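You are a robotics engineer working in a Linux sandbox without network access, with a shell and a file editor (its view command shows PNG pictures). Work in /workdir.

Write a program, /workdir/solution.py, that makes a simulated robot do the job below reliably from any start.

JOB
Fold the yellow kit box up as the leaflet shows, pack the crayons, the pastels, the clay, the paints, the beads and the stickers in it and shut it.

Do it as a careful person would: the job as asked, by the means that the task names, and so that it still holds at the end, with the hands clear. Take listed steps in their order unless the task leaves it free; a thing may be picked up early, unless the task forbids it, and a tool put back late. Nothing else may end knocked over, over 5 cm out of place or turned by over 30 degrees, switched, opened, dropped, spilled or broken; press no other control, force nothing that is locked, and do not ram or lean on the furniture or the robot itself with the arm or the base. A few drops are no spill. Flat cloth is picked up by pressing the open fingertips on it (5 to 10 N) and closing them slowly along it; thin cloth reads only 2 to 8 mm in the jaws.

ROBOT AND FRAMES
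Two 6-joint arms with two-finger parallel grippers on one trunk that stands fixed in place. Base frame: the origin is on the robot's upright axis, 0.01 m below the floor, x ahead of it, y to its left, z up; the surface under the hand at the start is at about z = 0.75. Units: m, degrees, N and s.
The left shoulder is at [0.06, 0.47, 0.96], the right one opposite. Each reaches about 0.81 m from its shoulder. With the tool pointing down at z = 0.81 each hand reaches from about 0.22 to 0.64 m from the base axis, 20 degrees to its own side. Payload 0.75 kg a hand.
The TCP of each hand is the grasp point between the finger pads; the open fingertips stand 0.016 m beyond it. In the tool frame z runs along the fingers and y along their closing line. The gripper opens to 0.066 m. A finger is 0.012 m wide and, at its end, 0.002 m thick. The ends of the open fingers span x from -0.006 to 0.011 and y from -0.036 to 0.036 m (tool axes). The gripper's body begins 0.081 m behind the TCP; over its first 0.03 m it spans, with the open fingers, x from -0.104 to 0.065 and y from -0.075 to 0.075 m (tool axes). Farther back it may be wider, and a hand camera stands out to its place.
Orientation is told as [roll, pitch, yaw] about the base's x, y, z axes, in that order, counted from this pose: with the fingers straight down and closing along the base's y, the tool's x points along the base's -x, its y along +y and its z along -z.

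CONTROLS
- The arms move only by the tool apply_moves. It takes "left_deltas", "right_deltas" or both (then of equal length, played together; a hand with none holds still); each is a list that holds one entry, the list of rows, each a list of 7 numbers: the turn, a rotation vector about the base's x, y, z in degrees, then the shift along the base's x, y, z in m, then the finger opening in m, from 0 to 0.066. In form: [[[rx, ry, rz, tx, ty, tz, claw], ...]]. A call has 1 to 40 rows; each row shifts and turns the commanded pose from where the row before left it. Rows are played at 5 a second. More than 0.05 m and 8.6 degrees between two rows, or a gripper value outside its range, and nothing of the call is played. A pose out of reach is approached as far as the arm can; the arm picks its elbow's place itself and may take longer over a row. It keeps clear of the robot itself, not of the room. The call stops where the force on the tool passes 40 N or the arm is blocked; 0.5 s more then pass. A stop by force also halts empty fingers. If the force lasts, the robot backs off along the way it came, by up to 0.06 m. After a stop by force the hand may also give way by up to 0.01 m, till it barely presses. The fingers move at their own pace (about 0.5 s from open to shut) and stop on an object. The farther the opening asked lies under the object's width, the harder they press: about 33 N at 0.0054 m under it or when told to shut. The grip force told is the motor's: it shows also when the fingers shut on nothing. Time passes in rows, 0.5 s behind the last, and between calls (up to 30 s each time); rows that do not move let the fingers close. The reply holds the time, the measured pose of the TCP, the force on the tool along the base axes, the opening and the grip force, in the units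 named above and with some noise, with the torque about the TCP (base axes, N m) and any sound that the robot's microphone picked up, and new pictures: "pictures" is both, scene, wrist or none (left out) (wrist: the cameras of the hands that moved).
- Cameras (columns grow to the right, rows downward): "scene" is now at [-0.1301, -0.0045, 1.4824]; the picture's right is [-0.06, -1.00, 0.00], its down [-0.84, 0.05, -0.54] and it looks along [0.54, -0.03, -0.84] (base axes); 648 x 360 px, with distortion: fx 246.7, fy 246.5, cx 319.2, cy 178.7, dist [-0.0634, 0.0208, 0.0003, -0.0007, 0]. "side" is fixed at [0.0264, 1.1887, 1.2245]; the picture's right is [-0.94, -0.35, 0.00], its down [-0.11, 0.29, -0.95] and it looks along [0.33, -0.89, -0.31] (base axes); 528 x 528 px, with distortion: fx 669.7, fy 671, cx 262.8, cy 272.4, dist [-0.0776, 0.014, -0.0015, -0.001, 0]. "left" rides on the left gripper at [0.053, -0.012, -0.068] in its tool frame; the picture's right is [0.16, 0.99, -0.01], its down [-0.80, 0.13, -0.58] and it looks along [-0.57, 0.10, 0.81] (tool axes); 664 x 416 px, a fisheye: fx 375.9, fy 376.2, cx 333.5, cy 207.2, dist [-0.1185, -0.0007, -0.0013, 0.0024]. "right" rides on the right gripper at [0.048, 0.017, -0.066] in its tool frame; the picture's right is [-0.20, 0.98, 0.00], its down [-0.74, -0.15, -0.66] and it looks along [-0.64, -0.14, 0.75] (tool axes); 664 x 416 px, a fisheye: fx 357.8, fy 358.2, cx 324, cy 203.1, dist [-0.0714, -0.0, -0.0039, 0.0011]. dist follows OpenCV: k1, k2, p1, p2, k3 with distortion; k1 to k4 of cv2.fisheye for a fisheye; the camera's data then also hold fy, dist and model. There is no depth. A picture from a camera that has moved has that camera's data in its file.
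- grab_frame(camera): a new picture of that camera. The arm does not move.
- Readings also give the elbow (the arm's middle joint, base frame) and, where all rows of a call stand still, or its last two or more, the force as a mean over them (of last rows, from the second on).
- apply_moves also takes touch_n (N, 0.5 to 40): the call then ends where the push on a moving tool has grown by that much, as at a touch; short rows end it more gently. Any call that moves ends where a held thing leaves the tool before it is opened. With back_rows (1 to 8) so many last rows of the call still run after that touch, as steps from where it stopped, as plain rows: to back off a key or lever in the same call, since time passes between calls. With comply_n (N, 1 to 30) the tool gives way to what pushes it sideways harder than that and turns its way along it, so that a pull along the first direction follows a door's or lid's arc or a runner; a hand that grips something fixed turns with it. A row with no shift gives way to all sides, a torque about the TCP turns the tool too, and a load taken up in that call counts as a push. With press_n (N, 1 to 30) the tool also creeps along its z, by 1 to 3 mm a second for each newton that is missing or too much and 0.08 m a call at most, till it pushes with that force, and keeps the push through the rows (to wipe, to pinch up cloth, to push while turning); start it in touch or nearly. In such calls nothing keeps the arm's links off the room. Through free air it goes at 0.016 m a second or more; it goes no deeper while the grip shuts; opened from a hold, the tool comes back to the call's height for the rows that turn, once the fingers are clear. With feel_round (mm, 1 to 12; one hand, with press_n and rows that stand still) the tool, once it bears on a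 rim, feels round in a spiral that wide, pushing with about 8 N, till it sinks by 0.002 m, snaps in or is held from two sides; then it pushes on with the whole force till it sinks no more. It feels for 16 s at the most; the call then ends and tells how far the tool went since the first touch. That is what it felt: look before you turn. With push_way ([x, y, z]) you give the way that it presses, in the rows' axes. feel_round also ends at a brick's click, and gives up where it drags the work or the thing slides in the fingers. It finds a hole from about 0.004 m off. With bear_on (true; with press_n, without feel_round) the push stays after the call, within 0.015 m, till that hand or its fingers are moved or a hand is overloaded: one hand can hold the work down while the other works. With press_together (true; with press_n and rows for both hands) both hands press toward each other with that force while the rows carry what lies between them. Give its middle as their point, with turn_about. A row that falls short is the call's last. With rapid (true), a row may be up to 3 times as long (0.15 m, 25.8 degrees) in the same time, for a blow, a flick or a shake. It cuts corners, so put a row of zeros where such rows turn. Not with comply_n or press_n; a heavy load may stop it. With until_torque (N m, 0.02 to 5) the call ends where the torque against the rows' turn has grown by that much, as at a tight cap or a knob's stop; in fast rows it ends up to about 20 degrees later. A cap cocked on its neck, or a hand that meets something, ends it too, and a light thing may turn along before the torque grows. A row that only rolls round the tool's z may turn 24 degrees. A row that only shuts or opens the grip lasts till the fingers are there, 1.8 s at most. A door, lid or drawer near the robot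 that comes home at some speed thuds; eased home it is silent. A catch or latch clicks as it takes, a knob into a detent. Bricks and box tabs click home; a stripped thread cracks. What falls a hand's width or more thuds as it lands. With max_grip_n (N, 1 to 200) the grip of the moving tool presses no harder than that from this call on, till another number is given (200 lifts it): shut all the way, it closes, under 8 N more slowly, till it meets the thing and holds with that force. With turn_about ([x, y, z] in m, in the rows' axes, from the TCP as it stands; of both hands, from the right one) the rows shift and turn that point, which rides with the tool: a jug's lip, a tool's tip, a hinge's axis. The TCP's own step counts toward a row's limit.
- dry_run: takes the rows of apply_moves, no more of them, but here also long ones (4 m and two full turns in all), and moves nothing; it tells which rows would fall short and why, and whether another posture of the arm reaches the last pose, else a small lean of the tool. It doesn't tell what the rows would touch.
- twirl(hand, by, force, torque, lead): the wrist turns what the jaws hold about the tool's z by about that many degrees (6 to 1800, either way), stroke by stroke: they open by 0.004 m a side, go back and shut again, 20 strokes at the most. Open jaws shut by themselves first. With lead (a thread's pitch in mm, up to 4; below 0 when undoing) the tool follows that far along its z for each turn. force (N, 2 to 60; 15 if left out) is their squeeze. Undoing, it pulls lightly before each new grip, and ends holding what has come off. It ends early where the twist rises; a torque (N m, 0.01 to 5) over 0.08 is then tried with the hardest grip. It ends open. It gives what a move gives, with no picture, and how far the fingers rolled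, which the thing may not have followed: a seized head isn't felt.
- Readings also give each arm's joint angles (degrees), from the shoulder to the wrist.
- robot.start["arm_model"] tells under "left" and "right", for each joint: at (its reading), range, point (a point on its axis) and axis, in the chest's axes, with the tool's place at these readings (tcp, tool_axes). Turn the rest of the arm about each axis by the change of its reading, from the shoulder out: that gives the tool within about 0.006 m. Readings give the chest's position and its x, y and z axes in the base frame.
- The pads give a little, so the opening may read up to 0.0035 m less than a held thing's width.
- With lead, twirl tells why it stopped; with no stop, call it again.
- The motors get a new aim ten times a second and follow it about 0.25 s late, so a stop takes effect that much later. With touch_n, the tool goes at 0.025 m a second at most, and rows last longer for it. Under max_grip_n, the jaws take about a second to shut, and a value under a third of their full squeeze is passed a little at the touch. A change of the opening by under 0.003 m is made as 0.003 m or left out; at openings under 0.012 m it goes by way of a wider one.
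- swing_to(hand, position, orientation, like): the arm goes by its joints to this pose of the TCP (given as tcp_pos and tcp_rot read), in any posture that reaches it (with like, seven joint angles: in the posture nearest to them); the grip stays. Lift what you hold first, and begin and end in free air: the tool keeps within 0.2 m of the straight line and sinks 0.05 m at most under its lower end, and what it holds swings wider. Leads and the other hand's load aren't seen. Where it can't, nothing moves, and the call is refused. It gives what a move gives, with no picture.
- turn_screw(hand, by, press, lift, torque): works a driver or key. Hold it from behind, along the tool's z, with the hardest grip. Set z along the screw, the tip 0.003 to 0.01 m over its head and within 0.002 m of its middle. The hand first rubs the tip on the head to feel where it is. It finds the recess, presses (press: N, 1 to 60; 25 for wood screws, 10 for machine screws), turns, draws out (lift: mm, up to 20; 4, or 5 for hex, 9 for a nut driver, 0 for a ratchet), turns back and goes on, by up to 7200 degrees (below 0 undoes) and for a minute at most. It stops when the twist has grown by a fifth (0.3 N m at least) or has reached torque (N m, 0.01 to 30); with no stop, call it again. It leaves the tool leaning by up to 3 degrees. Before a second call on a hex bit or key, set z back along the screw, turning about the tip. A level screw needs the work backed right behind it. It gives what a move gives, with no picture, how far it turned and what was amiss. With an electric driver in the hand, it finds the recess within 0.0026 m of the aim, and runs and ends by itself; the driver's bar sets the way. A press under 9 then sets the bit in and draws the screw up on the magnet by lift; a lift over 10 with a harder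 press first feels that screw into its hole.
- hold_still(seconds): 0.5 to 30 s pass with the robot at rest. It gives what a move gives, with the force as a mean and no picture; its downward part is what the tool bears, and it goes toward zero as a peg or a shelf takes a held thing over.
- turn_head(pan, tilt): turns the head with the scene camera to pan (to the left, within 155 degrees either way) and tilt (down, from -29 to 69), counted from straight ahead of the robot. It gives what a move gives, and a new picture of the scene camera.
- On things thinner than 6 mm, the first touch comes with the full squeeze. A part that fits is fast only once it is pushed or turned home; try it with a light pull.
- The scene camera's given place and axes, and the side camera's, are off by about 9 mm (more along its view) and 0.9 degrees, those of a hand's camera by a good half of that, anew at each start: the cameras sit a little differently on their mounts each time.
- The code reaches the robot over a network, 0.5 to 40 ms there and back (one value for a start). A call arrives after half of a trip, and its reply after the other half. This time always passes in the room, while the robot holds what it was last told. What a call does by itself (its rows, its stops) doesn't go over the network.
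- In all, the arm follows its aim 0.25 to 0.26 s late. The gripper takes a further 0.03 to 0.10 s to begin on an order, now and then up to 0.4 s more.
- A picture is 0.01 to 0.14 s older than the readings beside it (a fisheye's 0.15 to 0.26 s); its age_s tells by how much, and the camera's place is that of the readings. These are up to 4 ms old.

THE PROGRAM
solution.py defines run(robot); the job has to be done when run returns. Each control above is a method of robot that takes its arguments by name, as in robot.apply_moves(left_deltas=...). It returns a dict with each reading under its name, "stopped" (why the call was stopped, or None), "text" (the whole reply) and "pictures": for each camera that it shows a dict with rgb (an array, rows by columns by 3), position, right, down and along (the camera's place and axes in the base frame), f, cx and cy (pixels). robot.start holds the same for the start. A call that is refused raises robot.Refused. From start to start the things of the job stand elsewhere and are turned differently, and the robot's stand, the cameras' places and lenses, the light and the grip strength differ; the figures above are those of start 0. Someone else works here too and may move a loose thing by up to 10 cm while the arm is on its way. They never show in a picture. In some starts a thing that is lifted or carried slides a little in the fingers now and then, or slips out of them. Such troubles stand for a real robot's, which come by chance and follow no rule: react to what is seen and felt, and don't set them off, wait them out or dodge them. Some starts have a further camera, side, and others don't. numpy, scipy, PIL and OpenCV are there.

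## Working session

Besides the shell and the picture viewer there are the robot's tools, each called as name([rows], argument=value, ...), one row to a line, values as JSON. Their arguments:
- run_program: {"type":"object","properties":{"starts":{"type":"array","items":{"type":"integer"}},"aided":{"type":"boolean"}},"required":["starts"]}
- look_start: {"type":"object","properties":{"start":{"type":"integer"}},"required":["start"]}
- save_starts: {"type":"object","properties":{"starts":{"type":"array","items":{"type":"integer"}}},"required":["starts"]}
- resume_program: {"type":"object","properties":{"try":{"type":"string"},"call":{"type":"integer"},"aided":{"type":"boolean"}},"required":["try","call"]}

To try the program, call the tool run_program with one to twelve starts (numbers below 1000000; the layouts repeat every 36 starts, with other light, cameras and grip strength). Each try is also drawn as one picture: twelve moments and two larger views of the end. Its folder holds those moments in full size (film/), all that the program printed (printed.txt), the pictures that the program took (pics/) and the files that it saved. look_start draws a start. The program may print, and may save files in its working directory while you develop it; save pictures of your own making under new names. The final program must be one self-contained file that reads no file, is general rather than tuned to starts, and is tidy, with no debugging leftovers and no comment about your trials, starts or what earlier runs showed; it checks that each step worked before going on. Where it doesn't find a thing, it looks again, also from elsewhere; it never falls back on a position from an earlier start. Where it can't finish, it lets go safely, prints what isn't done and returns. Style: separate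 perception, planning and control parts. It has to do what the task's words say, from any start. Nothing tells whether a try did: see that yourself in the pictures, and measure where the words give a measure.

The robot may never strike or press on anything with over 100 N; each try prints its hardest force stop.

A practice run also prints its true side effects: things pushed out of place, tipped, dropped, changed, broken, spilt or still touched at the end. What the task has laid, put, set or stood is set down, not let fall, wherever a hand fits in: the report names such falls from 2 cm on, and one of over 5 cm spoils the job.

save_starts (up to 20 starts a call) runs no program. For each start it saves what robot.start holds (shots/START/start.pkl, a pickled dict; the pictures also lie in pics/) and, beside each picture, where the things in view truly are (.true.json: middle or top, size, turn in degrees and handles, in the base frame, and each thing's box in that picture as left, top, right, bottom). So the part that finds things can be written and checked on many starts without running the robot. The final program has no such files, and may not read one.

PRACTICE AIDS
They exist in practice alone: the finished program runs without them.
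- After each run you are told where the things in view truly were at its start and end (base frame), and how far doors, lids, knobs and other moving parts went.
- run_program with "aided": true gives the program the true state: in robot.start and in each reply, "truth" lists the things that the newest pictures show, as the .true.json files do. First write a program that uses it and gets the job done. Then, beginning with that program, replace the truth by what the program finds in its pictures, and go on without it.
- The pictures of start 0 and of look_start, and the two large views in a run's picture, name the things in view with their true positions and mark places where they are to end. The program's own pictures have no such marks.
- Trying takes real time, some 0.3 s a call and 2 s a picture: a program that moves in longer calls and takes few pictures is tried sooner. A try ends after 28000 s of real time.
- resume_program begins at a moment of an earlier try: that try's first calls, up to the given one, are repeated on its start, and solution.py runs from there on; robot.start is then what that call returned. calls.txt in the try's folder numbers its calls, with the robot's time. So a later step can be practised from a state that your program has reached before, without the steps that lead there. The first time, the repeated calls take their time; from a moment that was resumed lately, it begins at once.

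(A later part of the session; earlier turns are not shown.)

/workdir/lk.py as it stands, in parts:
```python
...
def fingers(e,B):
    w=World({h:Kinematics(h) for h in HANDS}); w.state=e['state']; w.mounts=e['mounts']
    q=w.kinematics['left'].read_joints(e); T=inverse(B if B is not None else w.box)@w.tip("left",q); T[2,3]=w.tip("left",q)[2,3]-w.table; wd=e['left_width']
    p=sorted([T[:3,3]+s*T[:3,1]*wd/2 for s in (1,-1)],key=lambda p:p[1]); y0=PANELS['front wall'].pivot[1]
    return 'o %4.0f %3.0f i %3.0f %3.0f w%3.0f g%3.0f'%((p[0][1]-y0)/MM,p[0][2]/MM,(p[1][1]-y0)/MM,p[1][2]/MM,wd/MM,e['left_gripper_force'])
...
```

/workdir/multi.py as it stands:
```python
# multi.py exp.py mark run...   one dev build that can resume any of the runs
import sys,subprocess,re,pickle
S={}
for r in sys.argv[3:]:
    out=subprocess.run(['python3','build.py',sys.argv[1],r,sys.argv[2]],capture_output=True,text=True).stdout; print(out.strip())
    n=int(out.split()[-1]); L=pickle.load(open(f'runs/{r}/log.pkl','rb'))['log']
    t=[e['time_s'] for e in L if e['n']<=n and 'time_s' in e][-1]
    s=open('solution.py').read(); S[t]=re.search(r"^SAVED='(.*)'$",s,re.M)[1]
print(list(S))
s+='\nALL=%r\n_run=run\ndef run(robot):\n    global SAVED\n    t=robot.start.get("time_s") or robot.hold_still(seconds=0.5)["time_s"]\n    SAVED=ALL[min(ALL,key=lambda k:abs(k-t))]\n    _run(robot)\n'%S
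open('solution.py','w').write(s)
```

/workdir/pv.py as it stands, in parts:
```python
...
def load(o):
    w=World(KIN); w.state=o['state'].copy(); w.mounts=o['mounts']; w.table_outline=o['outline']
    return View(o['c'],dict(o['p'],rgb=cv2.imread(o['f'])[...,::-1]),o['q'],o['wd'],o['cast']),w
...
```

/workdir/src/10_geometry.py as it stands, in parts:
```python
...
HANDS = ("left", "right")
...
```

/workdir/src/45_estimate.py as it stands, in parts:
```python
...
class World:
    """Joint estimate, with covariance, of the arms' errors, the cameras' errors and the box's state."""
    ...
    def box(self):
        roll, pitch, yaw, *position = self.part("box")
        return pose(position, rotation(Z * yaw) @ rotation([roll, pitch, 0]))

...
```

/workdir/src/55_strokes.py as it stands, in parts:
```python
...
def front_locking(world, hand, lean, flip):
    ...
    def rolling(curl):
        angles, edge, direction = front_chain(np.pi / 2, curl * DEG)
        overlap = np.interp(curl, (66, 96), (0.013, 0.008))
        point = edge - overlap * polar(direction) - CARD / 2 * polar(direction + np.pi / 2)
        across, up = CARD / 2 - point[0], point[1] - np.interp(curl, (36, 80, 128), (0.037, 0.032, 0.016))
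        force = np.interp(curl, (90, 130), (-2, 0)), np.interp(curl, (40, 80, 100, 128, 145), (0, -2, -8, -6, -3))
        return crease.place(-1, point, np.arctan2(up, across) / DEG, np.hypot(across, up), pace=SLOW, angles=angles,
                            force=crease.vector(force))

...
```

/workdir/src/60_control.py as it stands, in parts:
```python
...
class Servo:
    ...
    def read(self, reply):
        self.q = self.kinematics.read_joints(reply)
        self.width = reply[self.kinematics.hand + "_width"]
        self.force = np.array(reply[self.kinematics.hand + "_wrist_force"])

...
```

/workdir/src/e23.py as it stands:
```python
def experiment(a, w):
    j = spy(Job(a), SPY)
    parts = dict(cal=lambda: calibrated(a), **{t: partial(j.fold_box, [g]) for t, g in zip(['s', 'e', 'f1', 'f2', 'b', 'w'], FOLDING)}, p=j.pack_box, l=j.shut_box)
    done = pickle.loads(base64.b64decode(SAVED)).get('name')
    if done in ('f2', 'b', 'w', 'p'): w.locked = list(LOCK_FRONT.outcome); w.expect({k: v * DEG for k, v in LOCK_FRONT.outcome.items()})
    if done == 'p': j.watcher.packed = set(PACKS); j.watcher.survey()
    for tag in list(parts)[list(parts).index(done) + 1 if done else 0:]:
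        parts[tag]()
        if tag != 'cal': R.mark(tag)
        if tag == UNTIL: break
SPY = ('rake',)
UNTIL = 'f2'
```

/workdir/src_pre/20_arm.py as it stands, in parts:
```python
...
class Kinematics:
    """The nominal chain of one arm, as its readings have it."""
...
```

resume_program(try="079_start161", call=179, aided=true)

```text
start 161: the program ran to its end; ended at 528 s after 48 calls; force stops 1, the hardest at 40 N; side effects: none; picture: runs/098_start161/film.png
truly, at the start (base frame, m): yellow kit box middle [0.42, -0.011, 0.749], turned 173.0 degrees; crayons middle [0.641, 0.343, 0.756], turned -76.0 degrees; yellow kit box inside top [0.42, -0.013, 0.751], turned 173.0 degrees; pastels middle [0.335, 0.259, 0.757], turned -56.0 degrees; clay middle [0.24, -0.514, 0.758], turned -161.0 degrees; paints middle [0.421, -0.51, 0.756], turned -147.0 degrees; beads middle [0.506, 0.327, 0.758], turned 151.0 degrees; stickers middle [0.532, -0.412, 0.756], turned 124.0 degrees; yellow kit box lid middle [0.39, -0.237, 0.749], turned to 0.0 degrees (shut 90.0, open 0.0); yellow kit box right front ear middle [0.315, 0.121, 0.749], turned to -0.0 degrees (shut 90.0, open 0.0); yellow kit box back wall middle [0.405, -0.127, 0.749], turned to -0.0 degrees (shut 90.0, open 0.0); yellow kit box right lid wing middle [0.279, -0.226, 0.749], turned to 0.0 degrees (shut 90.0, open 0.0); yellow kit box front wall middle [0.435, 0.105, 0.749], turned to -0.0 degrees (shut 90.0, open 0.0); yellow kit box right side middle [0.299, 0.005, 0.749], turned to 0.0 degrees (shut 90.0, open 0.0); yellow kit box right back ear middle [0.284, -0.111, 0.749], turned to 0.0 degrees (shut 90.0, open 0.0); yellow kit box wall top middle [0.439, 0.133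, 0.749], turned to -0.0 degrees (shut 90.0, open 0.0)
truly, at the end (base frame, m): yellow kit box middle [0.427, -0.008, 0.749], turned 172.0 degrees; crayons middle [0.641, 0.343, 0.756], turned -76.0 degrees; yellow kit box inside top [0.427, -0.009, 0.751], turned 172.0 degrees; pastels middle [0.335, 0.259, 0.757], turned -56.0 degrees; clay middle [0.24, -0.514, 0.758], turned -161.0 degrees; paints middle [0.421, -0.51, 0.756], turned -147.0 degrees; beads middle [0.506, 0.327, 0.758], turned 151.0 degrees; stickers middle [0.532, -0.412, 0.756], turned 124.0 degrees; yellow kit box right side middle [0.331, 0.006, 0.774], turned to 89.4 degrees (shut 90.0, open 0.0); yellow kit box lid middle [0.395, -0.234, 0.749], turned to -0.0 degrees (shut 90.0, open 0.0); yellow kit box right front ear middle [0.373, 0.089, 0.774], turned to 89.6 degrees (shut 90.0, open 0.0); yellow kit box right back ear middle [0.309, -0.108, 0.774], turned to -12.1 degrees (shut 90.0, open 0.0); yellow kit box wall top middle [0.44, 0.08, 0.8], turned to 82.0 degrees (shut 90.0, open 0.0); yellow kit box left back ear middle [0.515, -0.136, 0.774], turned to -17.2 degrees (shut 90.0, open 0.0); yellow kit box back wall middle [0.411, -0.123, 0.749], turned to 0.0 degrees (shut 90.0, open 0.0); yellow kit box left lid wing middle [0.505, -0.253, 0.749], turned to 0.1 degrees (shut 90.0, open 0.0)
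truly, parts that move: yellow kit box lid turns from 90 (shut) to 0 (open) degrees: 0 at the start, 0 to 0.1 on the way, -0 at the end; yellow kit box right front ear turns from 90 (shut) to 0 (open) degrees: -0 at the start, -27.9 to 137.8 on the way, 89.6 at the end; yellow kit box back wall turns from 90 (shut) to 0 (open) degrees: -0 at the start, -0.1 to 1.2 on the way, 0 at the end; yellow kit box right lid wing turns from 90 (shut) to 0 (open) degrees: 0 at the start, 0 to 0 on the way, 0 at the end; yellow kit box front wall turns from 90 (shut) to 0 (open) degrees: -0 at the start, -0 to 91.3 on the way, 89.5 at the end; yellow kit box right side turns from 90 (shut) to 0 (open) degrees: 0 at the start, 0 to 146.8 on the way, 89.4 at the end; yellow kit box right back ear turns from 90 (shut) to 0 (open) degrees: 0 at the start, -27.9 to 0 on the way, -12.1 at the end; yellow kit box wall top turns from 90 (shut) to 0 (open) degrees: -0 at the start, -0 to 96.5 on the way, 82 at the end
```

resume_program(try="072_start109", call=199, aided=true)

```text
start 109: the program ran to its end; ended at 505 s after 31 calls; force stops 1, the hardest at 40 N; side effects: none; picture: runs/099_start109/film.png
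truly, at the start (base frame, m): yellow kit box middle [0.439, 0.0, 0.75], turned -169.0 degrees; crayons middle [0.403, 0.405, 0.757], turned -76.0 degrees; yellow kit box inside top [0.44, -0.002, 0.752], turned -169.0 degrees; pastels middle [0.587, 0.298, 0.758], turned -150.0 degrees; clay middle [0.333, -0.355, 0.76], turned 172.0 degrees; paints middle [0.335, 0.305, 0.758], turned -150.0 degrees; beads middle [0.621, -0.319, 0.759], turned -76.0 degrees; stickers middle [0.584, -0.494, 0.756], turned -10.0 degrees; yellow kit box right back ear middle [0.342, -0.138, 0.75], turned to 0.0 degrees (shut 90.0, open 0.0); yellow kit box right lid wing middle [0.374, -0.249, 0.75], turned to 0.0 degrees (shut 90.0, open 0.0); yellow kit box back wall middle [0.462, -0.115, 0.75], turned to -0.0 degrees (shut 90.0, open 0.0); yellow kit box lid middle [0.483, -0.225, 0.75], turned to 0.0 degrees (shut 90.0, open 0.0); yellow kit box right front ear middle [0.298, 0.092, 0.75], turned to -0.0 degrees (shut 90.0, open 0.0); yellow kit box inner wall middle [0.407, 0.17, 0.75], turned to 0.0 degrees (shut 90.0, open 0.0); yellow kit box wall top middle [0.412, 0.142, 0.75], turned to -0.0 degrees (shut 90.0, open 0.0); yellow kit box front wall middle [0.417, 0.114, 0.75], turned to -0.0 degrees (shut 90.0, open 0.0)
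truly, at the end (base frame, m): yellow kit box middle [0.44, 0.007, 0.75], turned -166.0 degrees; crayons middle [0.403, 0.405, 0.757], turned -76.0 degrees; yellow kit box inside top [0.441, 0.005, 0.752], turned -166.0 degrees; pastels middle [0.587, 0.298, 0.758], turned -150.0 degrees; clay middle [0.333, -0.355, 0.76], turned 172.0 degrees; paints middle [0.335, 0.305, 0.758], turned -150.0 degrees; beads middle [0.626, -0.319, 0.759], turned -84.0 degrees; stickers middle [0.584, -0.494, 0.756], turned -10.0 degrees; yellow kit box wall top middle [0.419, 0.093, 0.801], turned to 80.2 degrees (shut 90.0, open 0.0); yellow kit box left side middle [0.534, 0.03, 0.775], turned to 89.4 degrees (shut 90.0, open 0.0); yellow kit box inner wall middle [0.42, 0.089, 0.777], turned to 98.9 degrees (shut 90.0, open 0.0); yellow kit box lid middle [0.495, -0.215, 0.75], turned to -0.0 degrees (shut 90.0, open 0.0); yellow kit box left front ear middle [0.485, 0.109, 0.776], turned to 89.6 degrees (shut 90.0, open 0.0); yellow kit box front wall middle [0.418, 0.096, 0.775], turned to 89.5 degrees (shut 90.0, open 0.0); yellow kit box left back ear middle [0.568, -0.081, 0.775], turned to -12.2 degrees (shut 90.0, open 0.0); yellow kit box left lid wing middle [0.604, -0.191, 0.75], turned to 0.1 degrees (shut 90.0, open 0.0)
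truly, parts that move: yellow kit box right back ear turns from 90 (shut) to 0 (open) degrees: 0 at the start, -24.1 to 0 on the way, -9.5 at the end; yellow kit box right lid wing turns from 90 (shut) to 0 (open) degrees: 0 at the start, 0 to 0 on the way, 0 at the end; yellow kit box back wall turns from 90 (shut) to 0 (open) degrees: -0 at the start, -0 to 1.6 on the way, 0 at the end; yellow kit box lid turns from 90 (shut) to 0 (open) degrees: 0 at the start, -0.1 to 0 on the way, -0 at the end; yellow kit box right front ear turns from 90 (shut) to 0 (open) degrees: -0 at the start, -24.1 to 134.1 on the way, 89.6 at the end; yellow kit box inner wall turns from 90 (shut) to 0 (open) degrees: 0 at the start, 0 to 109.9 on the way, 98.9 at the end; yellow kit box wall top turns from 90 (shut) to 0 (open) degrees: -0 at the start, -0 to 97.3 on the way, 80.2 at the end; yellow kit box front wall turns from 90 (shut) to 0 (open) degrees: -0 at the start, -0 to 90.2 on the way, 89.5 at the end
```

```bash
cd /workdir && python3 lk.py 097 098 099; grep -hv "hop\|agree" runs/09[789]_*/say.txt | cut -c1-130
```

```text
097_130  o   -2  43 | o   -0  34 i  39  70 w 53 g  0 | o   -1  14 i  39  26 w 42 g  1 F  9 
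098_161  o   -2  44 | o   -2  35 i  37  70 w 53 g  0 | o    1  37 i  42  52 w 43 g  6 F  5 STOP
098_161  o    0  42 | o   -2  32 i  35  65 w 50 g  1 | o   -2   8 i  38  19 w 41 g  0 F  5 
099_109  o   -2  43 | o   -2  33 i  37  69 w 53 g  0 | o   -1  16 i  38  28 w 41 g  1 F  2 
[189] plan front_loc l 0.05 [0, 1] r 0.43 [0.0, 0.06, 28, -25, 0]
[200] pressed -3.4
[205] ! heard: click, click
[214] seen err 3.3 0.2 -0.4 fw=91/90 wt=63/82 iw=107/98 rs=92/90 rfe=85/90 ls=88/90 lfe=86/90
[219] seen err 1.9 0.2 -0.5 fw=90/90 wt=80/82 iw=100/98 rs=89/90 rfe=90/90 ls=89/90 lfe=90/90
[219] == mark f2 t 505.9
[181] plan front_loc l 0.13 [10, 1] r 0.34 [0.0, 0.06, 28, 50, 180]
[190] ! stopped in row 14 (left hand): FORCE at 40 N (the readings are from af
[190] FAILED stopped in row 14 (left hand): the force on the tool passed its limit at 40 N (t
[197] seen err 1.8 0.9 -0.2 fw=52/51 wt=43/55 iw=40/28 rs=86/85 rfe=89/83 ls=84/nan lfe=90/83
[197] plan front_loc l 0.29 [0, 1] r 0.34 [0.0, 0.06, 28, 50, 180]
[208] pressed -9.9
[211] ! heard: click, click
[222] seen err 0.7 3.2 0.0 fw=87/90 wt=74/82 iw=99/97 rs=88/89 rfe=90/90 ls=90/90 lfe=90/nan
[227] seen err 1.5 1.5 -0.1 fw=90/90 wt=80/82 iw=100/nan rs=89/89 rfe=90/90 ls=89/nan lfe=90/nan
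[227] == mark f2 t 527.9
[201] plan front_loc l 0.14 [0, 1] r 0.32 [0.0, 0.06, 28, 25, 0]
[210] ! stopped in row 15 (left hand): the held thing left the tool; the comma
[211] pressed -4.2
[216] ! heard: click, click
[225] seen err -0.3 -0.7 -0.3 fw=89/90 wt=79/80 iw=103/99 rs=88/nan rfe=90/nan ls=89/89 lfe=85/90
[230] seen err 0.9 -0.2 -0.3 fw=90/90 wt=80/80 iw=100/99 rs=89/nan rfe=90/nan ls=89/89 lfe=90/90
[230] == mark f2 t 505.5
```

```bash
cd /workdir && cat > lk2.py <<'E'
import pickle,glob,sys
import numpy as np
exec(open('lk.py').read().split('fs=[')[0])
for r in sys.argv[1:]:
    L=pickle.load(open(glob.glob(f'runs/{r}*/log.pkl')[0],'rb'))['log']; B=None
    for i,e in enumerate(L):
        if 'true' in e: B=e['true'][0]
        if e['kw'].get('max_grip_n')==30 and e['kw']['left_deltas'][0][-1][6]>0.06:
            print(r)
            for x in L[i:i+4]:
                if 'left_width' not in x: continue
                w=World({h:Kinematics(h) for h in HANDS}); w.state=x['state']; Rm=w.box[:3,:3].T
                print('  ',x['n'],fingers(x,B),'F',Rm@x['left_wrist_force'],'Fr',Rm@x['right_wrist_force'],(x['stopped'] or '')[:20])
            break
E
python3 lk2.py 072_start65 077_start142 079_start179 072_start106 079_start177 098
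```

```text
072_start65
   212 o   -2  42 i  24 103 w 66 g  0 F [ 2. -6.  4.] Fr [ 4.  5. 25.] 
   213 o   -2  35 i  36  67 w 50 g  0 F [-2. -3. -1.] Fr [ 4.  5. 25.] 
   214 o    1  33 i  40  50 w 43 g 13 F [ 10. -14.  29.] Fr [ 3.  5. 25.] 
   215 o   -9   7 i  28  21 w 39 g  1 F [1. 0. 5.] Fr [ 4.  5. 27.] 
077_start142
   209 o   -2  39 i  24  99 w 66 g  1 F [-1. -2.  2.] Fr [ 1.  3. 25.] 
   210 o   -4  36 i  35  71 w 53 g  0 F [ 0. -6.  1.] Fr [ 0.  2. 24.] 
   211 o    1  34 i  43  48 w 44 g 12 F [  6. -18.  27.] Fr [-1.  1. 21.] 
   212 o   -3  19 i  37  30 w 42 g  2 F [-2.  4. -0.] Fr [3. 0. 5.] stopped in row 23 (l
079_start179
   229 o   -0  38 i  25  98 w 66 g  1 F [-1. -4.  4.] Fr [ 4.  4. 26.] 
   230 o   -2  33 i  37  68 w 52 g  0 F [-1. -2. -4.] Fr [ 4.  5. 28.] 
   231 o    1  32 i  42  46 w 44 g  5 F [ 10. -19.  28.] Fr [ 2.  3. 26.] 
   232 o   -9   5 i  32  16 w 42 g  1 F [ 1. -2.  4.] Fr [ 3.  3. 28.] 
072_start106
   217 o   -0  45 i  26 105 w 66 g  0 F [ 2. -4.  4.] Fr [ 4.  5. 24.] 
   218 o   -3  38 i  35  70 w 50 g  0 F [ 3. -6.  3.] Fr [ 2.  4. 27.] 
   219 o   -0  25 i  37  41 w 40 g 10 F [ 6. -7. 18.] Fr [ 2.  3. 25.] 
   220 o   -7  12 i  31  27 w 40 g  2 F [-0.  1.  4.] Fr [ 2.  5. 29.] 
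079_start177
   182 o   -2  39 i  24 100 w 66 g  0 F [ 2. -5.  3.] Fr [-1.  1. 23.] 
   183 o   -3  37 i  36  72 w 53 g  0 F [ 1. -5. -3.] Fr [-1.  1. 24.] 
   184 o   -4  15 i  36  26 w 41 g  1 F [ 5. -4.  5.] Fr [-0.  2. 25.] 
   185 o   -2   9 i  27   9 w 29 g  1 F [ 2. -1.  4.] Fr [-0.  2. 24.] 
098
   188 o   -2  44 i  24 105 w 66 g  0 F [ 1. -5.  3.] Fr [-1.  4. 27.] 
   189 o   -2  35 i  37  70 w 53 g  0 F [-1. -1. -4.] Fr [-1.  3. 28.] 
   190 o    1  37 i  42  52 w 43 g  6 F [-4.  2.  2.] Fr [-1. -1.  1.] stopped in row 14 (l
   191 o   -8 100 i  47 120 w 59 g  0 F [-1.  0. -6.] Fr [-1.  0.  2.] 
```

```bash
cd /workdir && python3 - <<'E'
f='src/55_strokes.py'; s=open(f).read(); a="np.interp(curl, (90, 130), (-2, 0))"; assert s.count(a)==1
open(f,'w').write(s.replace(a,"np.interp(curl, (66, 96), (-2, 0))"))
E
python3 multi.py e23.py f1 079_start161 079_start179
```

```text
resume 079_start161 call 179
resume 079_start179 call 222
[408.8, 511.4]
```

resume_program(try="079_start161", call=179, aided=true)

```text
start 161: the program ran to its end; ended at 533 s after 51 calls; force stops 1, the hardest at 40 N; side effects: none; picture: runs/100_start161/film.png
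truly, at the start (base frame, m): yellow kit box middle [0.42, -0.011, 0.749], turned 173.0 degrees; crayons middle [0.641, 0.343, 0.756], turned -76.0 degrees; yellow kit box inside top [0.42, -0.013, 0.751], turned 173.0 degrees; pastels middle [0.335, 0.259, 0.757], turned -56.0 degrees; clay middle [0.24, -0.514, 0.758], turned -161.0 degrees; paints middle [0.421, -0.51, 0.756], turned -147.0 degrees; beads middle [0.506, 0.327, 0.758], turned 151.0 degrees; stickers middle [0.532, -0.412, 0.756], turned 124.0 degrees; yellow kit box lid middle [0.39, -0.237, 0.749], turned to 0.0 degrees (shut 90.0, open 0.0); yellow kit box right front ear middle [0.315, 0.121, 0.749], turned to -0.0 degrees (shut 90.0, open 0.0); yellow kit box back wall middle [0.405, -0.127, 0.749], turned to -0.0 degrees (shut 90.0, open 0.0); yellow kit box right lid wing middle [0.279, -0.226, 0.749], turned to 0.0 degrees (shut 90.0, open 0.0); yellow kit box front wall middle [0.435, 0.105, 0.749], turned to -0.0 degrees (shut 90.0, open 0.0); yellow kit box right side middle [0.299, 0.005, 0.749], turned to 0.0 degrees (shut 90.0, open 0.0); yellow kit box right back ear middle [0.284, -0.111, 0.749], turned to 0.0 degrees (shut 90.0, open 0.0); yellow kit box wall top middle [0.439, 0.133, 0.749], turned to -0.0 degrees (shut 90.0, open 0.0)
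truly, at the end (base frame, m): yellow kit box middle [0.426, -0.007, 0.749], turned 172.0 degrees; crayons middle [0.641, 0.343, 0.756], turned -76.0 degrees; yellow kit box inside top [0.426, -0.008, 0.751], turned 172.0 degrees; pastels middle [0.335, 0.259, 0.757], turned -56.0 degrees; clay middle [0.24, -0.514, 0.758], turned -161.0 degrees; paints middle [0.421, -0.51, 0.756], turned -147.0 degrees; beads middle [0.506, 0.327, 0.758], turned 151.0 degrees; stickers middle [0.532, -0.412, 0.756], turned 124.0 degrees; yellow kit box right side middle [0.33, 0.007, 0.774], turned to 89.6 degrees (shut 90.0, open 0.0); yellow kit box left back ear middle [0.514, -0.135, 0.774], turned to -17.2 degrees (shut 90.0, open 0.0); yellow kit box back wall middle [0.41, -0.122, 0.749], turned to 0.0 degrees (shut 90.0, open 0.0); yellow kit box right front ear middle [0.372, 0.09, 0.774], turned to 89.6 degrees (shut 90.0, open 0.0); yellow kit box right back ear middle [0.308, -0.107, 0.774], turned to -12.1 degrees (shut 90.0, open 0.0); yellow kit box wall top middle [0.439, 0.081, 0.8], turned to 81.1 degrees (shut 90.0, open 0.0); yellow kit box left side middle [0.522, -0.02, 0.774], turned to 89.9 degrees (shut 90.0, open 0.0); yellow kit box inner wall middle [0.438, 0.077, 0.776], turned to 98.0 degrees (shut 90.0, open 0.0)
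truly, parts that move: yellow kit box lid turns from 90 (shut) to 0 (open) degrees: 0 at the start, -0.1 to 0.1 on the way, -0.1 at the end; yellow kit box right front ear turns from 90 (shut) to 0 (open) degrees: -0 at the start, -0 to 105.7 on the way, 89.6 at the end; yellow kit box back wall turns from 90 (shut) to 0 (open) degrees: -0 at the start, -0.1 to -0 on the way, 0 at the end; yellow kit box right lid wing turns from 90 (shut) to 0 (open) degrees: 0 at the start, 0 to 0 on the way, 0 at the end; yellow kit box front wall turns from 90 (shut) to 0 (open) degrees: -0 at the start, -0 to 91.9 on the way, 89.5 at the end; yellow kit box right side turns from 90 (shut) to 0 (open) degrees: 0 at the start, 0 to 89.6 on the way, 89.6 at the end; yellow kit box right back ear turns from 90 (shut) to 0 (open) degrees: 0 at the start, -12.1 to 0 on the way, -12.1 at the end; yellow kit box wall top turns from 90 (shut) to 0 (open) degrees: -0 at the start, -0 to 97 on the way, 81.1 at the end
```

resume_program(try="079_start179", call=222, aided=true)

```text
start 179: the program ran to its end; ended at 582 s after 30 calls; force stops 1, the hardest at 40 N; side effects: none; picture: runs/101_start179/film.png
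truly, at the start (base frame, m): yellow kit box middle [0.468, 0.047, 0.738], turned -175.0 degrees; crayons middle [0.38, 0.32, 0.746], turned 152.0 degrees; yellow kit box inside top [0.468, 0.045, 0.74], turned -175.0 degrees; pastels middle [0.608, -0.472, 0.747], turned -134.0 degrees; clay middle [0.695, 0.432, 0.747], turned 60.0 degrees; paints middle [0.653, 0.275, 0.746], turned 170.0 degrees; beads middle [0.317, -0.298, 0.747], turned 27.0 degrees; stickers middle [0.444, -0.42, 0.745], turned -94.0 degrees; yellow kit box right front ear middle [0.337, 0.153, 0.738], turned to -0.0 degrees (shut 90.0, open 0.0); yellow kit box right side middle [0.347, 0.036, 0.738], turned to 0.0 degrees (shut 90.0, open 0.0); yellow kit box front wall middle [0.458, 0.163, 0.738], turned to -0.0 degrees (shut 90.0, open 0.0); yellow kit box wall top middle [0.455, 0.191, 0.738], turned to -0.0 degrees (shut 90.0, open 0.0); yellow kit box inner wall middle [0.453, 0.219, 0.738], turned to 0.0 degrees (shut 90.0, open 0.0); yellow kit box right back ear middle [0.357, -0.08, 0.738], turned to 0.0 degrees (shut 90.0, open 0.0); yellow kit box right lid wing middle [0.377, -0.194, 0.738], turned to 0.0 degrees (shut 90.0, open 0.0); yellow kit box back wall middle [0.478, -0.069, 0.738], turned to -0.0 degrees (shut 90.0, open 0.0)
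truly, at the end (base frame, m): yellow kit box middle [0.416, 0.015, 0.738], turned -162.0 degrees; crayons middle [0.38, 0.32, 0.746], turned 152.0 degrees; yellow kit box inside top [0.417, 0.013, 0.74], turned -162.0 degrees; pastels middle [0.608, -0.472, 0.747], turned -134.0 degrees; clay middle [0.695, 0.432, 0.747], turned 60.0 degrees; paints middle [0.653, 0.275, 0.746], turned 170.0 degrees; beads middle [0.317, -0.298, 0.747], turned 27.0 degrees; stickers middle [0.444, -0.42, 0.745], turned -94.0 degrees; yellow kit box wall top middle [0.389, 0.099, 0.789], turned to 81.7 degrees (shut 90.0, open 0.0); yellow kit box right side middle [0.325, -0.015, 0.763], turned to 89.8 degrees (shut 90.0, open 0.0); yellow kit box lid middle [0.488, -0.202, 0.738], turned to 0.0 degrees (shut 90.0, open 0.0); yellow kit box left back ear middle [0.55, -0.063, 0.763], turned to -13.0 degrees (shut 90.0, open 0.0); yellow kit box right front ear middle [0.325, 0.078, 0.763], turned to 89.6 degrees (shut 90.0, open 0.0); yellow kit box inner wall middle [0.39, 0.095, 0.764], turned to 97.4 degrees (shut 90.0, open 0.0); yellow kit box back wall middle [0.453, -0.096, 0.738], turned to -0.0 degrees (shut 90.0, open 0.0); yellow kit box front wall middle [0.388, 0.102, 0.763], turned to 89.5 degrees (shut 90.0, open 0.0)
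truly, parts that move: yellow kit box right front ear turns from 90 (shut) to 0 (open) degrees: -0 at the start, -36.7 to 143.5 on the way, 89.6 at the end; yellow kit box right side turns from 90 (shut) to 0 (open) degrees: 0 at the start, 0 to 148.8 on the way, 89.8 at the end; yellow kit box front wall turns from 90 (shut) to 0 (open) degrees: -0 at the start, -0 to 91.6 on the way, 89.5 at the end; yellow kit box wall top turns from 90 (shut) to 0 (open) degrees: -0 at the start, -0 to 96.9 on the way, 81.7 at the end; yellow kit box inner wall turns from 90 (shut) to 0 (open) degrees: 0 at the start, 0 to 102.2 on the way, 97.4 at the end; yellow kit box right back ear turns from 90 (shut) to 0 (open) degrees: 0 at the start, -36.6 to 0 on the way, -16.6 at the end; yellow kit box right lid wing turns from 90 (shut) to 0 (open) degrees: 0 at the start, 0 to 1.2 on the way, 1.1 at the end; yellow kit box back wall turns from 90 (shut) to 0 (open) degrees: -0 at the start, -0.1 to 0.5 on the way, -0 at the end
```

```bash
cd /workdir && python3 lk2.py 100 101; grep -hv "hop\|agree" runs/10[01]_*/say.txt | cut -c1-130
```

```text
100
   190 o   -3  42 i  23 103 w 66 g  0 F [ 7. -7.  4.] Fr [ 1.  5. 26.] 
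   191 o   -0  34 i  39  70 w 53 g  0 F [-1. -3. -4.] Fr [ 1.  4. 26.] 
   192 o    0  39 i  42  53 w 43 g  5 F [-5.  3.  5.] Fr [-2. -2.  1.] stopped in row 14 (l
   193 o   -9 104 i  47 123 w 59 g  0 F [-1.  0. -7.] Fr [-1. -1.  1.] 
101
   231 o    1  43 i  27 104 w 66 g  1 F [ 1. -5.  4.] Fr [ 0.  3. 27.] 
   232 o   -2  34 i  37  69 w 53 g  0 F [ 0. -4. -4.] Fr [ 0.  2. 27.] 
   233 o   -4  14 i  34  25 w 40 g  1 F [ 2. -2.  4.] Fr [ 2.  3. 29.] 
   234 o   -2   5 i  26   5 w 28 g  2 F [ 5. -5.  3.] Fr [ 1.  2. 28.] 
[181] plan front_loc l 0.13 [10, 1] r 0.34 [0.0, 0.06, 28, 50, 180]
[192] ! stopped in row 14 (left hand): FORCE at 40 N (the readings are from af
[192] FAILED stopped in row 14 (left hand): the force on the tool passed its limit at 40 N (t
[199] seen err 1.7 1.4 -0.3 fw=52/51 wt=43/55 iw=39/25 rs=86/85 rfe=90/83 ls=84/nan lfe=84/83
[199] plan front_loc l 0.28 [0, 1] r 0.34 [0.0, 0.06, 28, 50, 180]
[210] pressed -7.5
[211] ! stopped in row 10 (left hand): the held thing left the tool; the comma
[214] ! heard: click, click
[225] seen err 1.0 3.3 -0.1 fw=87/90 wt=75/81 iw=101/98 rs=89/90 rfe=90/90 ls=90/90 lfe=90/nan
[230] seen err 1.3 0.7 -0.2 fw=90/90 wt=80/81 iw=100/98 rs=89/90 rfe=90/90 ls=89/90 lfe=90/nan
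[230] == mark f2 t 532.6
[224] plan front_loc l 0.17 [-10, 1] r 0.13 [0.04, 0.06, 15, -25, 0]
[233] pressed -4.5
[236] ! heard: click, click
[247] seen err 2.0 0.4 -0.3 fw=88/90 wt=76/82 iw=99/97 rs=91/nan rfe=89/90 ls=89/90 lfe=87/90
[252] seen err 3.1 1.3 -0.4 fw=90/90 wt=80/82 iw=100/97 rs=89/90 rfe=90/90 ls=89/nan lfe=90/90
[252] == mark f2 t 582.0
```

```bash
cd /workdir && python3 build.py && cp solution.py sol_102.py && rm -rf src_bak_102 && cp -r src src_bak_102 && diff sol_093.py solution.py; awk 'length>120' solution.py | wc -l; grep -n "R\.say\|pickle\|open(\|truth" solution.py | head
```

```text
1459a1460
>         """The finger pushes so near the wall's top that the inner wall's edge swings past the other finger."""
1461c1462
<         point = np.interp(wall / DEG, (35, 70), (0.042, 0.037)) * polar(wall) - CARD / 2 * normal + (gap, 0)
---
>         point = 0.0415 * polar(wall) - CARD / 2 * normal + (gap, 0)
1470c1471
<         force = np.interp(curl, (90, 130), (-2, 0)), np.interp(curl, (40, 80, 100, 128, 145), (0, -2, -8, -6, -3))
---
>         force = np.interp(curl, (66, 96), (-2, 0)), np.interp(curl, (40, 80, 100, 128, 145), (0, -2, -8, -6, -3))
2472a2474,2475
>         if np.linalg.norm(self.arms.miss(worker.hand)) > 12 * MM:
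>             raise Failure("a finger has caught on the front wall")
0
```

run_program(starts=[1034,1044,1045,1046,1047,1048,1049,1050,1051,1052,1053,1054])

```text
start 1034: the program ran to its end; ended at 1595 s after 703 calls; force stops 1, the hardest at 40 N; side effects: none; picture: runs/102_start1034/film.png
truly, at the start (base frame, m): yellow kit box middle [0.411, -0.036, 0.733], turned 161.0 degrees; crayons middle [0.619, 0.227, 0.74], turned 59.0 degrees; yellow kit box inside top [0.41, -0.037, 0.735], turned 161.0 degrees; pastels middle [0.379, 0.246, 0.741], turned -120.0 degrees; clay middle [0.298, -0.476, 0.743], turned 98.0 degrees; paints middle [0.502, 0.336, 0.741], turned -23.0 degrees; beads middle [0.476, -0.544, 0.742], turned 1.0 degrees; stickers middle [0.463, -0.439, 0.739], turned -7.0 degrees; yellow kit box lid middle [0.338, -0.252, 0.733], turned to 0.0 degrees (shut 90.0, open 0.0); yellow kit box back wall middle [0.373, -0.146, 0.733], turned to -0.0 degrees (shut 90.0, open 0.0); yellow kit box left lid wing middle [0.442, -0.291, 0.733], turned to 0.0 degrees (shut 90.0, open 0.0); yellow kit box left back ear middle [0.489, -0.185, 0.733], turned to 0.0 degrees (shut 90.0, open 0.0); yellow kit box right lid wing middle [0.231, -0.219, 0.733], turned to 0.0 degrees (shut 90.0, open 0.0); yellow kit box right back ear middle [0.259, -0.107, 0.733], turned to 0.0 degrees (shut 90.0, open 0.0); yellow kit box lid flap middle [0.303, -0.353, 0.733], turned to 0.0 degrees (shut 90.0, open 0.0); yellow kit box right side middle [0.296, 0.003, 0.733], turned to 0.0 degrees (shut 90.0, open 0.0)
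truly, at the end (base frame, m): yellow kit box middle [0.345, -0.023, 0.733], turned -177.0 degrees; crayons middle [0.389, 0.007, 0.743], turned 93.0 degrees; yellow kit box inside top [0.345, -0.025, 0.735], turned -177.0 degrees; pastels middle [0.294, -0.066, 0.744], turned -85.0 degrees; clay middle [0.333, 0.004, 0.746], turned 93.0 degrees; paints middle [0.287, 0.012, 0.744], turned -87.0 degrees; beads middle [0.4, -0.077, 0.745], turned 93.0 degrees; stickers middle [0.346, -0.078, 0.742], turned 93.0 degrees; kit box leaflet middle [0.706, -0.179, 0.865], turned -88.0 degrees; yellow kit box left back ear middle [0.418, -0.108, 0.759], turned to 89.7 degrees (shut 90.0, open 0.0); yellow kit box back wall middle [0.349, -0.116, 0.759], turned to 87.7 degrees (shut 90.0, open 0.0); yellow kit box wall top middle [0.341, 0.065, 0.784], turned to 80.1 degrees (shut 90.0, open 0.0); yellow kit box left front ear middle [0.408, 0.068, 0.759], turned to 89.6 degrees (shut 90.0, open 0.0); yellow kit box right back ear middle [0.28, -0.114, 0.759], turned to 89.7 degrees (shut 90.0, open 0.0)
truly, parts that move: yellow kit box lid turns from 90 (shut) to 0 (open) degrees: 0 at the start, -1.9 to 94.5 on the way, 94.5 at the end; yellow kit box back wall turns from 90 (shut) to 0 (open) degrees: -0 at the start, -0.1 to 90.5 on the way, 87.7 at the end; yellow kit box left lid wing turns from 90 (shut) to 0 (open) degrees: 0 at the start, 0 to 172 on the way, 101.1 at the end; yellow kit box left back ear turns from 90 (shut) to 0 (open) degrees: 0 at the start, -34 to 146.6 on the way, 89.7 at the end; yellow kit box right lid wing turns from 90 (shut) to 0 (open) degrees: 0 at the start, 0 to 172 on the way, 101.3 at the end; yellow kit box right back ear turns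 from 90 (shut) to 0 (open) degrees: 0 at the start, -36.7 to 159.7 on the way, 89.7 at the end; yellow kit box lid flap turns from 90 (shut) to 0 (open) degrees: 0 at the start, 0 to 113.4 on the way, 85.3 at the end; yellow kit box right side turns from 90 (shut) to 0 (open) degrees: 0 at the start, 0 to 148.9 on the way, 89.6 at the end

start 1044: the program ran to its end; ended at 1656 s after 734 calls; force stops 1, the hardest at 40 N; side effects: none; picture: runs/102_start1044/film.png
truly, at the start (base frame, m): yellow kit box middle [0.501, 0.004, 0.751], turned 168.0 degrees; crayons middle [0.517, 0.389, 0.759], turned -29.0 degrees; yellow kit box inside top [0.501, 0.002, 0.753], turned 168.0 degrees; pastels middle [0.38, -0.4, 0.759], turned -83.0 degrees; clay middle [0.572, -0.48, 0.761], turned 84.0 degrees; paints middle [0.473, -0.439, 0.758], turned 89.0 degrees; beads middle [0.35, 0.239, 0.761], turned 116.0 degrees; stickers middle [0.608, 0.299, 0.758], turned -93.0 degrees; yellow kit box lid flap middle [0.431, -0.324, 0.751], turned to 0.0 degrees (shut 90.0, open 0.0); yellow kit box lid middle [0.453, -0.22, 0.751], turned to 0.0 degrees (shut 90.0, open 0.0); yellow kit box right lid wing middle [0.344, -0.199, 0.751], turned to 0.0 degrees (shut 90.0, open 0.0); yellow kit box left lid wing middle [0.562, -0.246, 0.751], turned to 0.0 degrees (shut 90.0, open 0.0); yellow kit box back wall middle [0.477, -0.111, 0.751], turned to -0.0 degrees (shut 90.0, open 0.0); yellow kit box right back ear middle [0.358, -0.085, 0.751], turned to 0.0 degrees (shut 90.0, open 0.0); yellow kit box left back ear middle [0.596, -0.136, 0.751], turned to 0.0 degrees (shut 90.0, open 0.0); yellow kit box right side middle [0.382, 0.029,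 0.751], turned to 0.0 degrees (shut 90.0, open 0.0)
truly, at the end (base frame, m): yellow kit box middle [0.383, -0.017, 0.751], turned -179.0 degrees; crayons middle [0.433, 0.011, 0.762], turned 91.0 degrees; yellow kit box inside top [0.383, -0.018, 0.753], turned -179.0 degrees; pastels middle [0.332, -0.066, 0.762], turned 91.0 degrees; clay middle [0.382, 0.018, 0.764], turned 97.0 degrees; paints middle [0.329, 0.016, 0.761], turned -89.0 degrees; beads middle [0.439, -0.07, 0.764], turned -89.0 degrees; stickers middle [0.387, -0.064, 0.761], turned -88.0 degrees; yellow kit box left back ear middle [0.453, -0.104, 0.777], turned to 90.8 degrees (shut 90.0, open 0.0); yellow kit box back wall middle [0.384, -0.109, 0.777], turned to 88.5 degrees (shut 90.0, open 0.0); yellow kit box wall top middle [0.382, 0.072, 0.802], turned to 82.7 degrees (shut 90.0, open 0.0); kit box leaflet middle [0.746, -0.178, 0.883], turned -108.0 degrees; yellow kit box left front ear middle [0.45, 0.072, 0.777], turned to 89.6 degrees (shut 90.0, open 0.0); yellow kit box front wall middle [0.382, 0.075, 0.777], turned to 89.5 degrees (shut 90.0, open 0.0); yellow kit box right back ear middle [0.316, -0.105, 0.777], turned to 90.6 degrees (shut 90.0, open 0.0); yellow kit box inner wall middle [0.382, 0.068, 0.778], turned to 96.4 degrees (shut 90.0, open 0.0)
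truly, parts that move: yellow kit box lid flap turns from 90 (shut) to 0 (open) degrees: 0 at the start, 0 to 105.8 on the way, 86.3 at the end; yellow kit box lid turns from 90 (shut) to 0 (open) degrees: 0 at the start, -1.9 to 93.7 on the way, 93.7 at the end; yellow kit box right lid wing turns from 90 (shut) to 0 (open) degrees: 0 at the start, 0 to 172 on the way, 101.5 at the end; yellow kit box left lid wing turns from 90 (shut) to 0 (open) degrees: 0 at the start, 0 to 170 on the way, 99.2 at the end; yellow kit box back wall turns from 90 (shut) to 0 (open) degrees: -0 at the start, -0.2 to 90.5 on the way, 88.5 at the end; yellow kit box right back ear turns from 90 (shut) to 0 (open) degrees: 0 at the start, -27.9 to 166.6 on the way, 90.6 at the end; yellow kit box left back ear turns from 90 (shut) to 0 (open) degrees: 0 at the start, -60.7 to 152 on the way, 90.8 at the end; yellow kit box right side turns from 90 (shut) to 0 (open) degrees: 0 at the start, 0 to 146.6 on the way, 88.9 at the end

start 1045: the program ran to its end; ended at 1505 s after 669 calls; force stops 0; side effects: none; picture: runs/102_start1045/film.png
truly, at the start (base frame, m): yellow kit box middle [0.439, 0.0, 0.75], turned -169.0 degrees; crayons middle [0.402, 0.405, 0.757], turned -76.0 degrees; yellow kit box inside top [0.44, -0.002, 0.752], turned -169.0 degrees; pastels middle [0.587, 0.298, 0.758], turned -150.0 degrees; clay middle [0.334, -0.355, 0.76], turned 172.0 degrees; paints middle [0.335, 0.305, 0.758], turned -150.0 degrees; beads middle [0.621, -0.319, 0.759], turned -76.0 degrees; stickers middle [0.584, -0.494, 0.756], turned -10.0 degrees; yellow kit box right lid wing middle [0.374, -0.249, 0.75], turned to 0.0 degrees (shut 90.0, open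 0.0); yellow kit box right back ear middle [0.342, -0.137, 0.75], turned to 0.0 degrees (shut 90.0, open 0.0); yellow kit box lid middle [0.483, -0.224, 0.75], turned to 0.0 degrees (shut 90.0, open 0.0); yellow kit box back wall middle [0.462, -0.115, 0.75], turned to -0.0 degrees (shut 90.0, open 0.0); yellow kit box right front ear middle [0.298, 0.092, 0.75], turned to -0.0 degrees (shut 90.0, open 0.0); yellow kit box wall top middle [0.412, 0.142, 0.75], turned to -0.0 degrees (shut 90.0, open 0.0); yellow kit box front wall middle [0.417, 0.114, 0.75], turned to -0.0 degrees (shut 90.0, open 0.0); yellow kit box inner wall middle [0.407, 0.17, 0.75], turned to 0.0 degrees (shut 90.0, open 0.0)
truly, at the end (base frame, m): yellow kit box middle [0.352, 0.018, 0.75], turned 176.0 degrees; crayons middle [0.401, 0.044, 0.76], turned -94.0 degrees; yellow kit box inside top [0.352, 0.016, 0.752], turned 176.0 degrees; pastels middle [0.299, -0.018, 0.761], turned 88.0 degrees; clay middle [0.347, 0.044, 0.763], turned 89.0 degrees; paints middle [0.301, 0.058, 0.761], turned 87.0 degrees; beads middle [0.406, -0.041, 0.762], turned -97.0 degrees; stickers middle [0.354, -0.037, 0.759], turned 86.0 degrees; yellow kit box wall top middle [0.358, 0.106, 0.801], turned to 80.4 degrees (shut 90.0, open 0.0); yellow kit box left front ear middle [0.425, 0.101, 0.775], turned to 89.6 degrees (shut 90.0, open 0.0); yellow kit box front wall middle [0.358, 0.109, 0.775], turned to 89.5 degrees (shut 90.0, open 0.0); yellow kit box inner wall middle [0.358, 0.102, 0.777], turned to 98.7 degrees (shut 90.0, open 0.0); yellow kit box left back ear middle [0.415, -0.075, 0.775], turned to 90.0 degrees (shut 90.0, open 0.0); yellow kit box lid flap middle [0.358, 0.098, 0.773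], turned to 85.6 degrees (shut 90.0, open 0.0); yellow kit box right front ear middle [0.291, 0.11, 0.775], turned to 89.6 degrees (shut 90.0, open 0.0); yellow kit box back wall middle [0.347, -0.075, 0.775], turned to 87.9 degrees (shut 90.0, open 0.0)
truly, parts that move: yellow kit box right lid wing turns from 90 (shut) to 0 (open) degrees: 0 at the start, 0 to 172 on the way, 101.4 at the end; yellow kit box right back ear turns from 90 (shut) to 0 (open) degrees: 0 at the start, -29.2 to 157.1 on the way, 90.1 at the end; yellow kit box lid turns from 90 (shut) to 0 (open) degrees: 0 at the start, -1.8 to 94.2 on the way, 94.2 at the end; yellow kit box back wall turns from 90 (shut) to 0 (open) degrees: -0 at the start, -0.6 to 90.5 on the way, 87.9 at the end; yellow kit box right front ear turns from 90 (shut) to 0 (open) degrees: -0 at the start, -29.2 to 140 on the way, 89.6 at the end; yellow kit box wall top turns from 90 (shut) to 0 (open) degrees: -0 at the start, -0 to 96.9 on the way, 80.4 at the end; yellow kit box front wall turns from 90 (shut) to 0 (open) degrees: -0 at the start, -0 to 91.7 on the way, 89.5 at the end; yellow kit box inner wall turns from 90 (shut) to 0 (open) degrees: 0 at the start, 0 to 109.3 on the way, 98.7 at the end

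start 1046: the program ran to its end; ended at 1617 s after 691 calls; force stops 0; side effects: none; picture: runs/102_start1046/film.png
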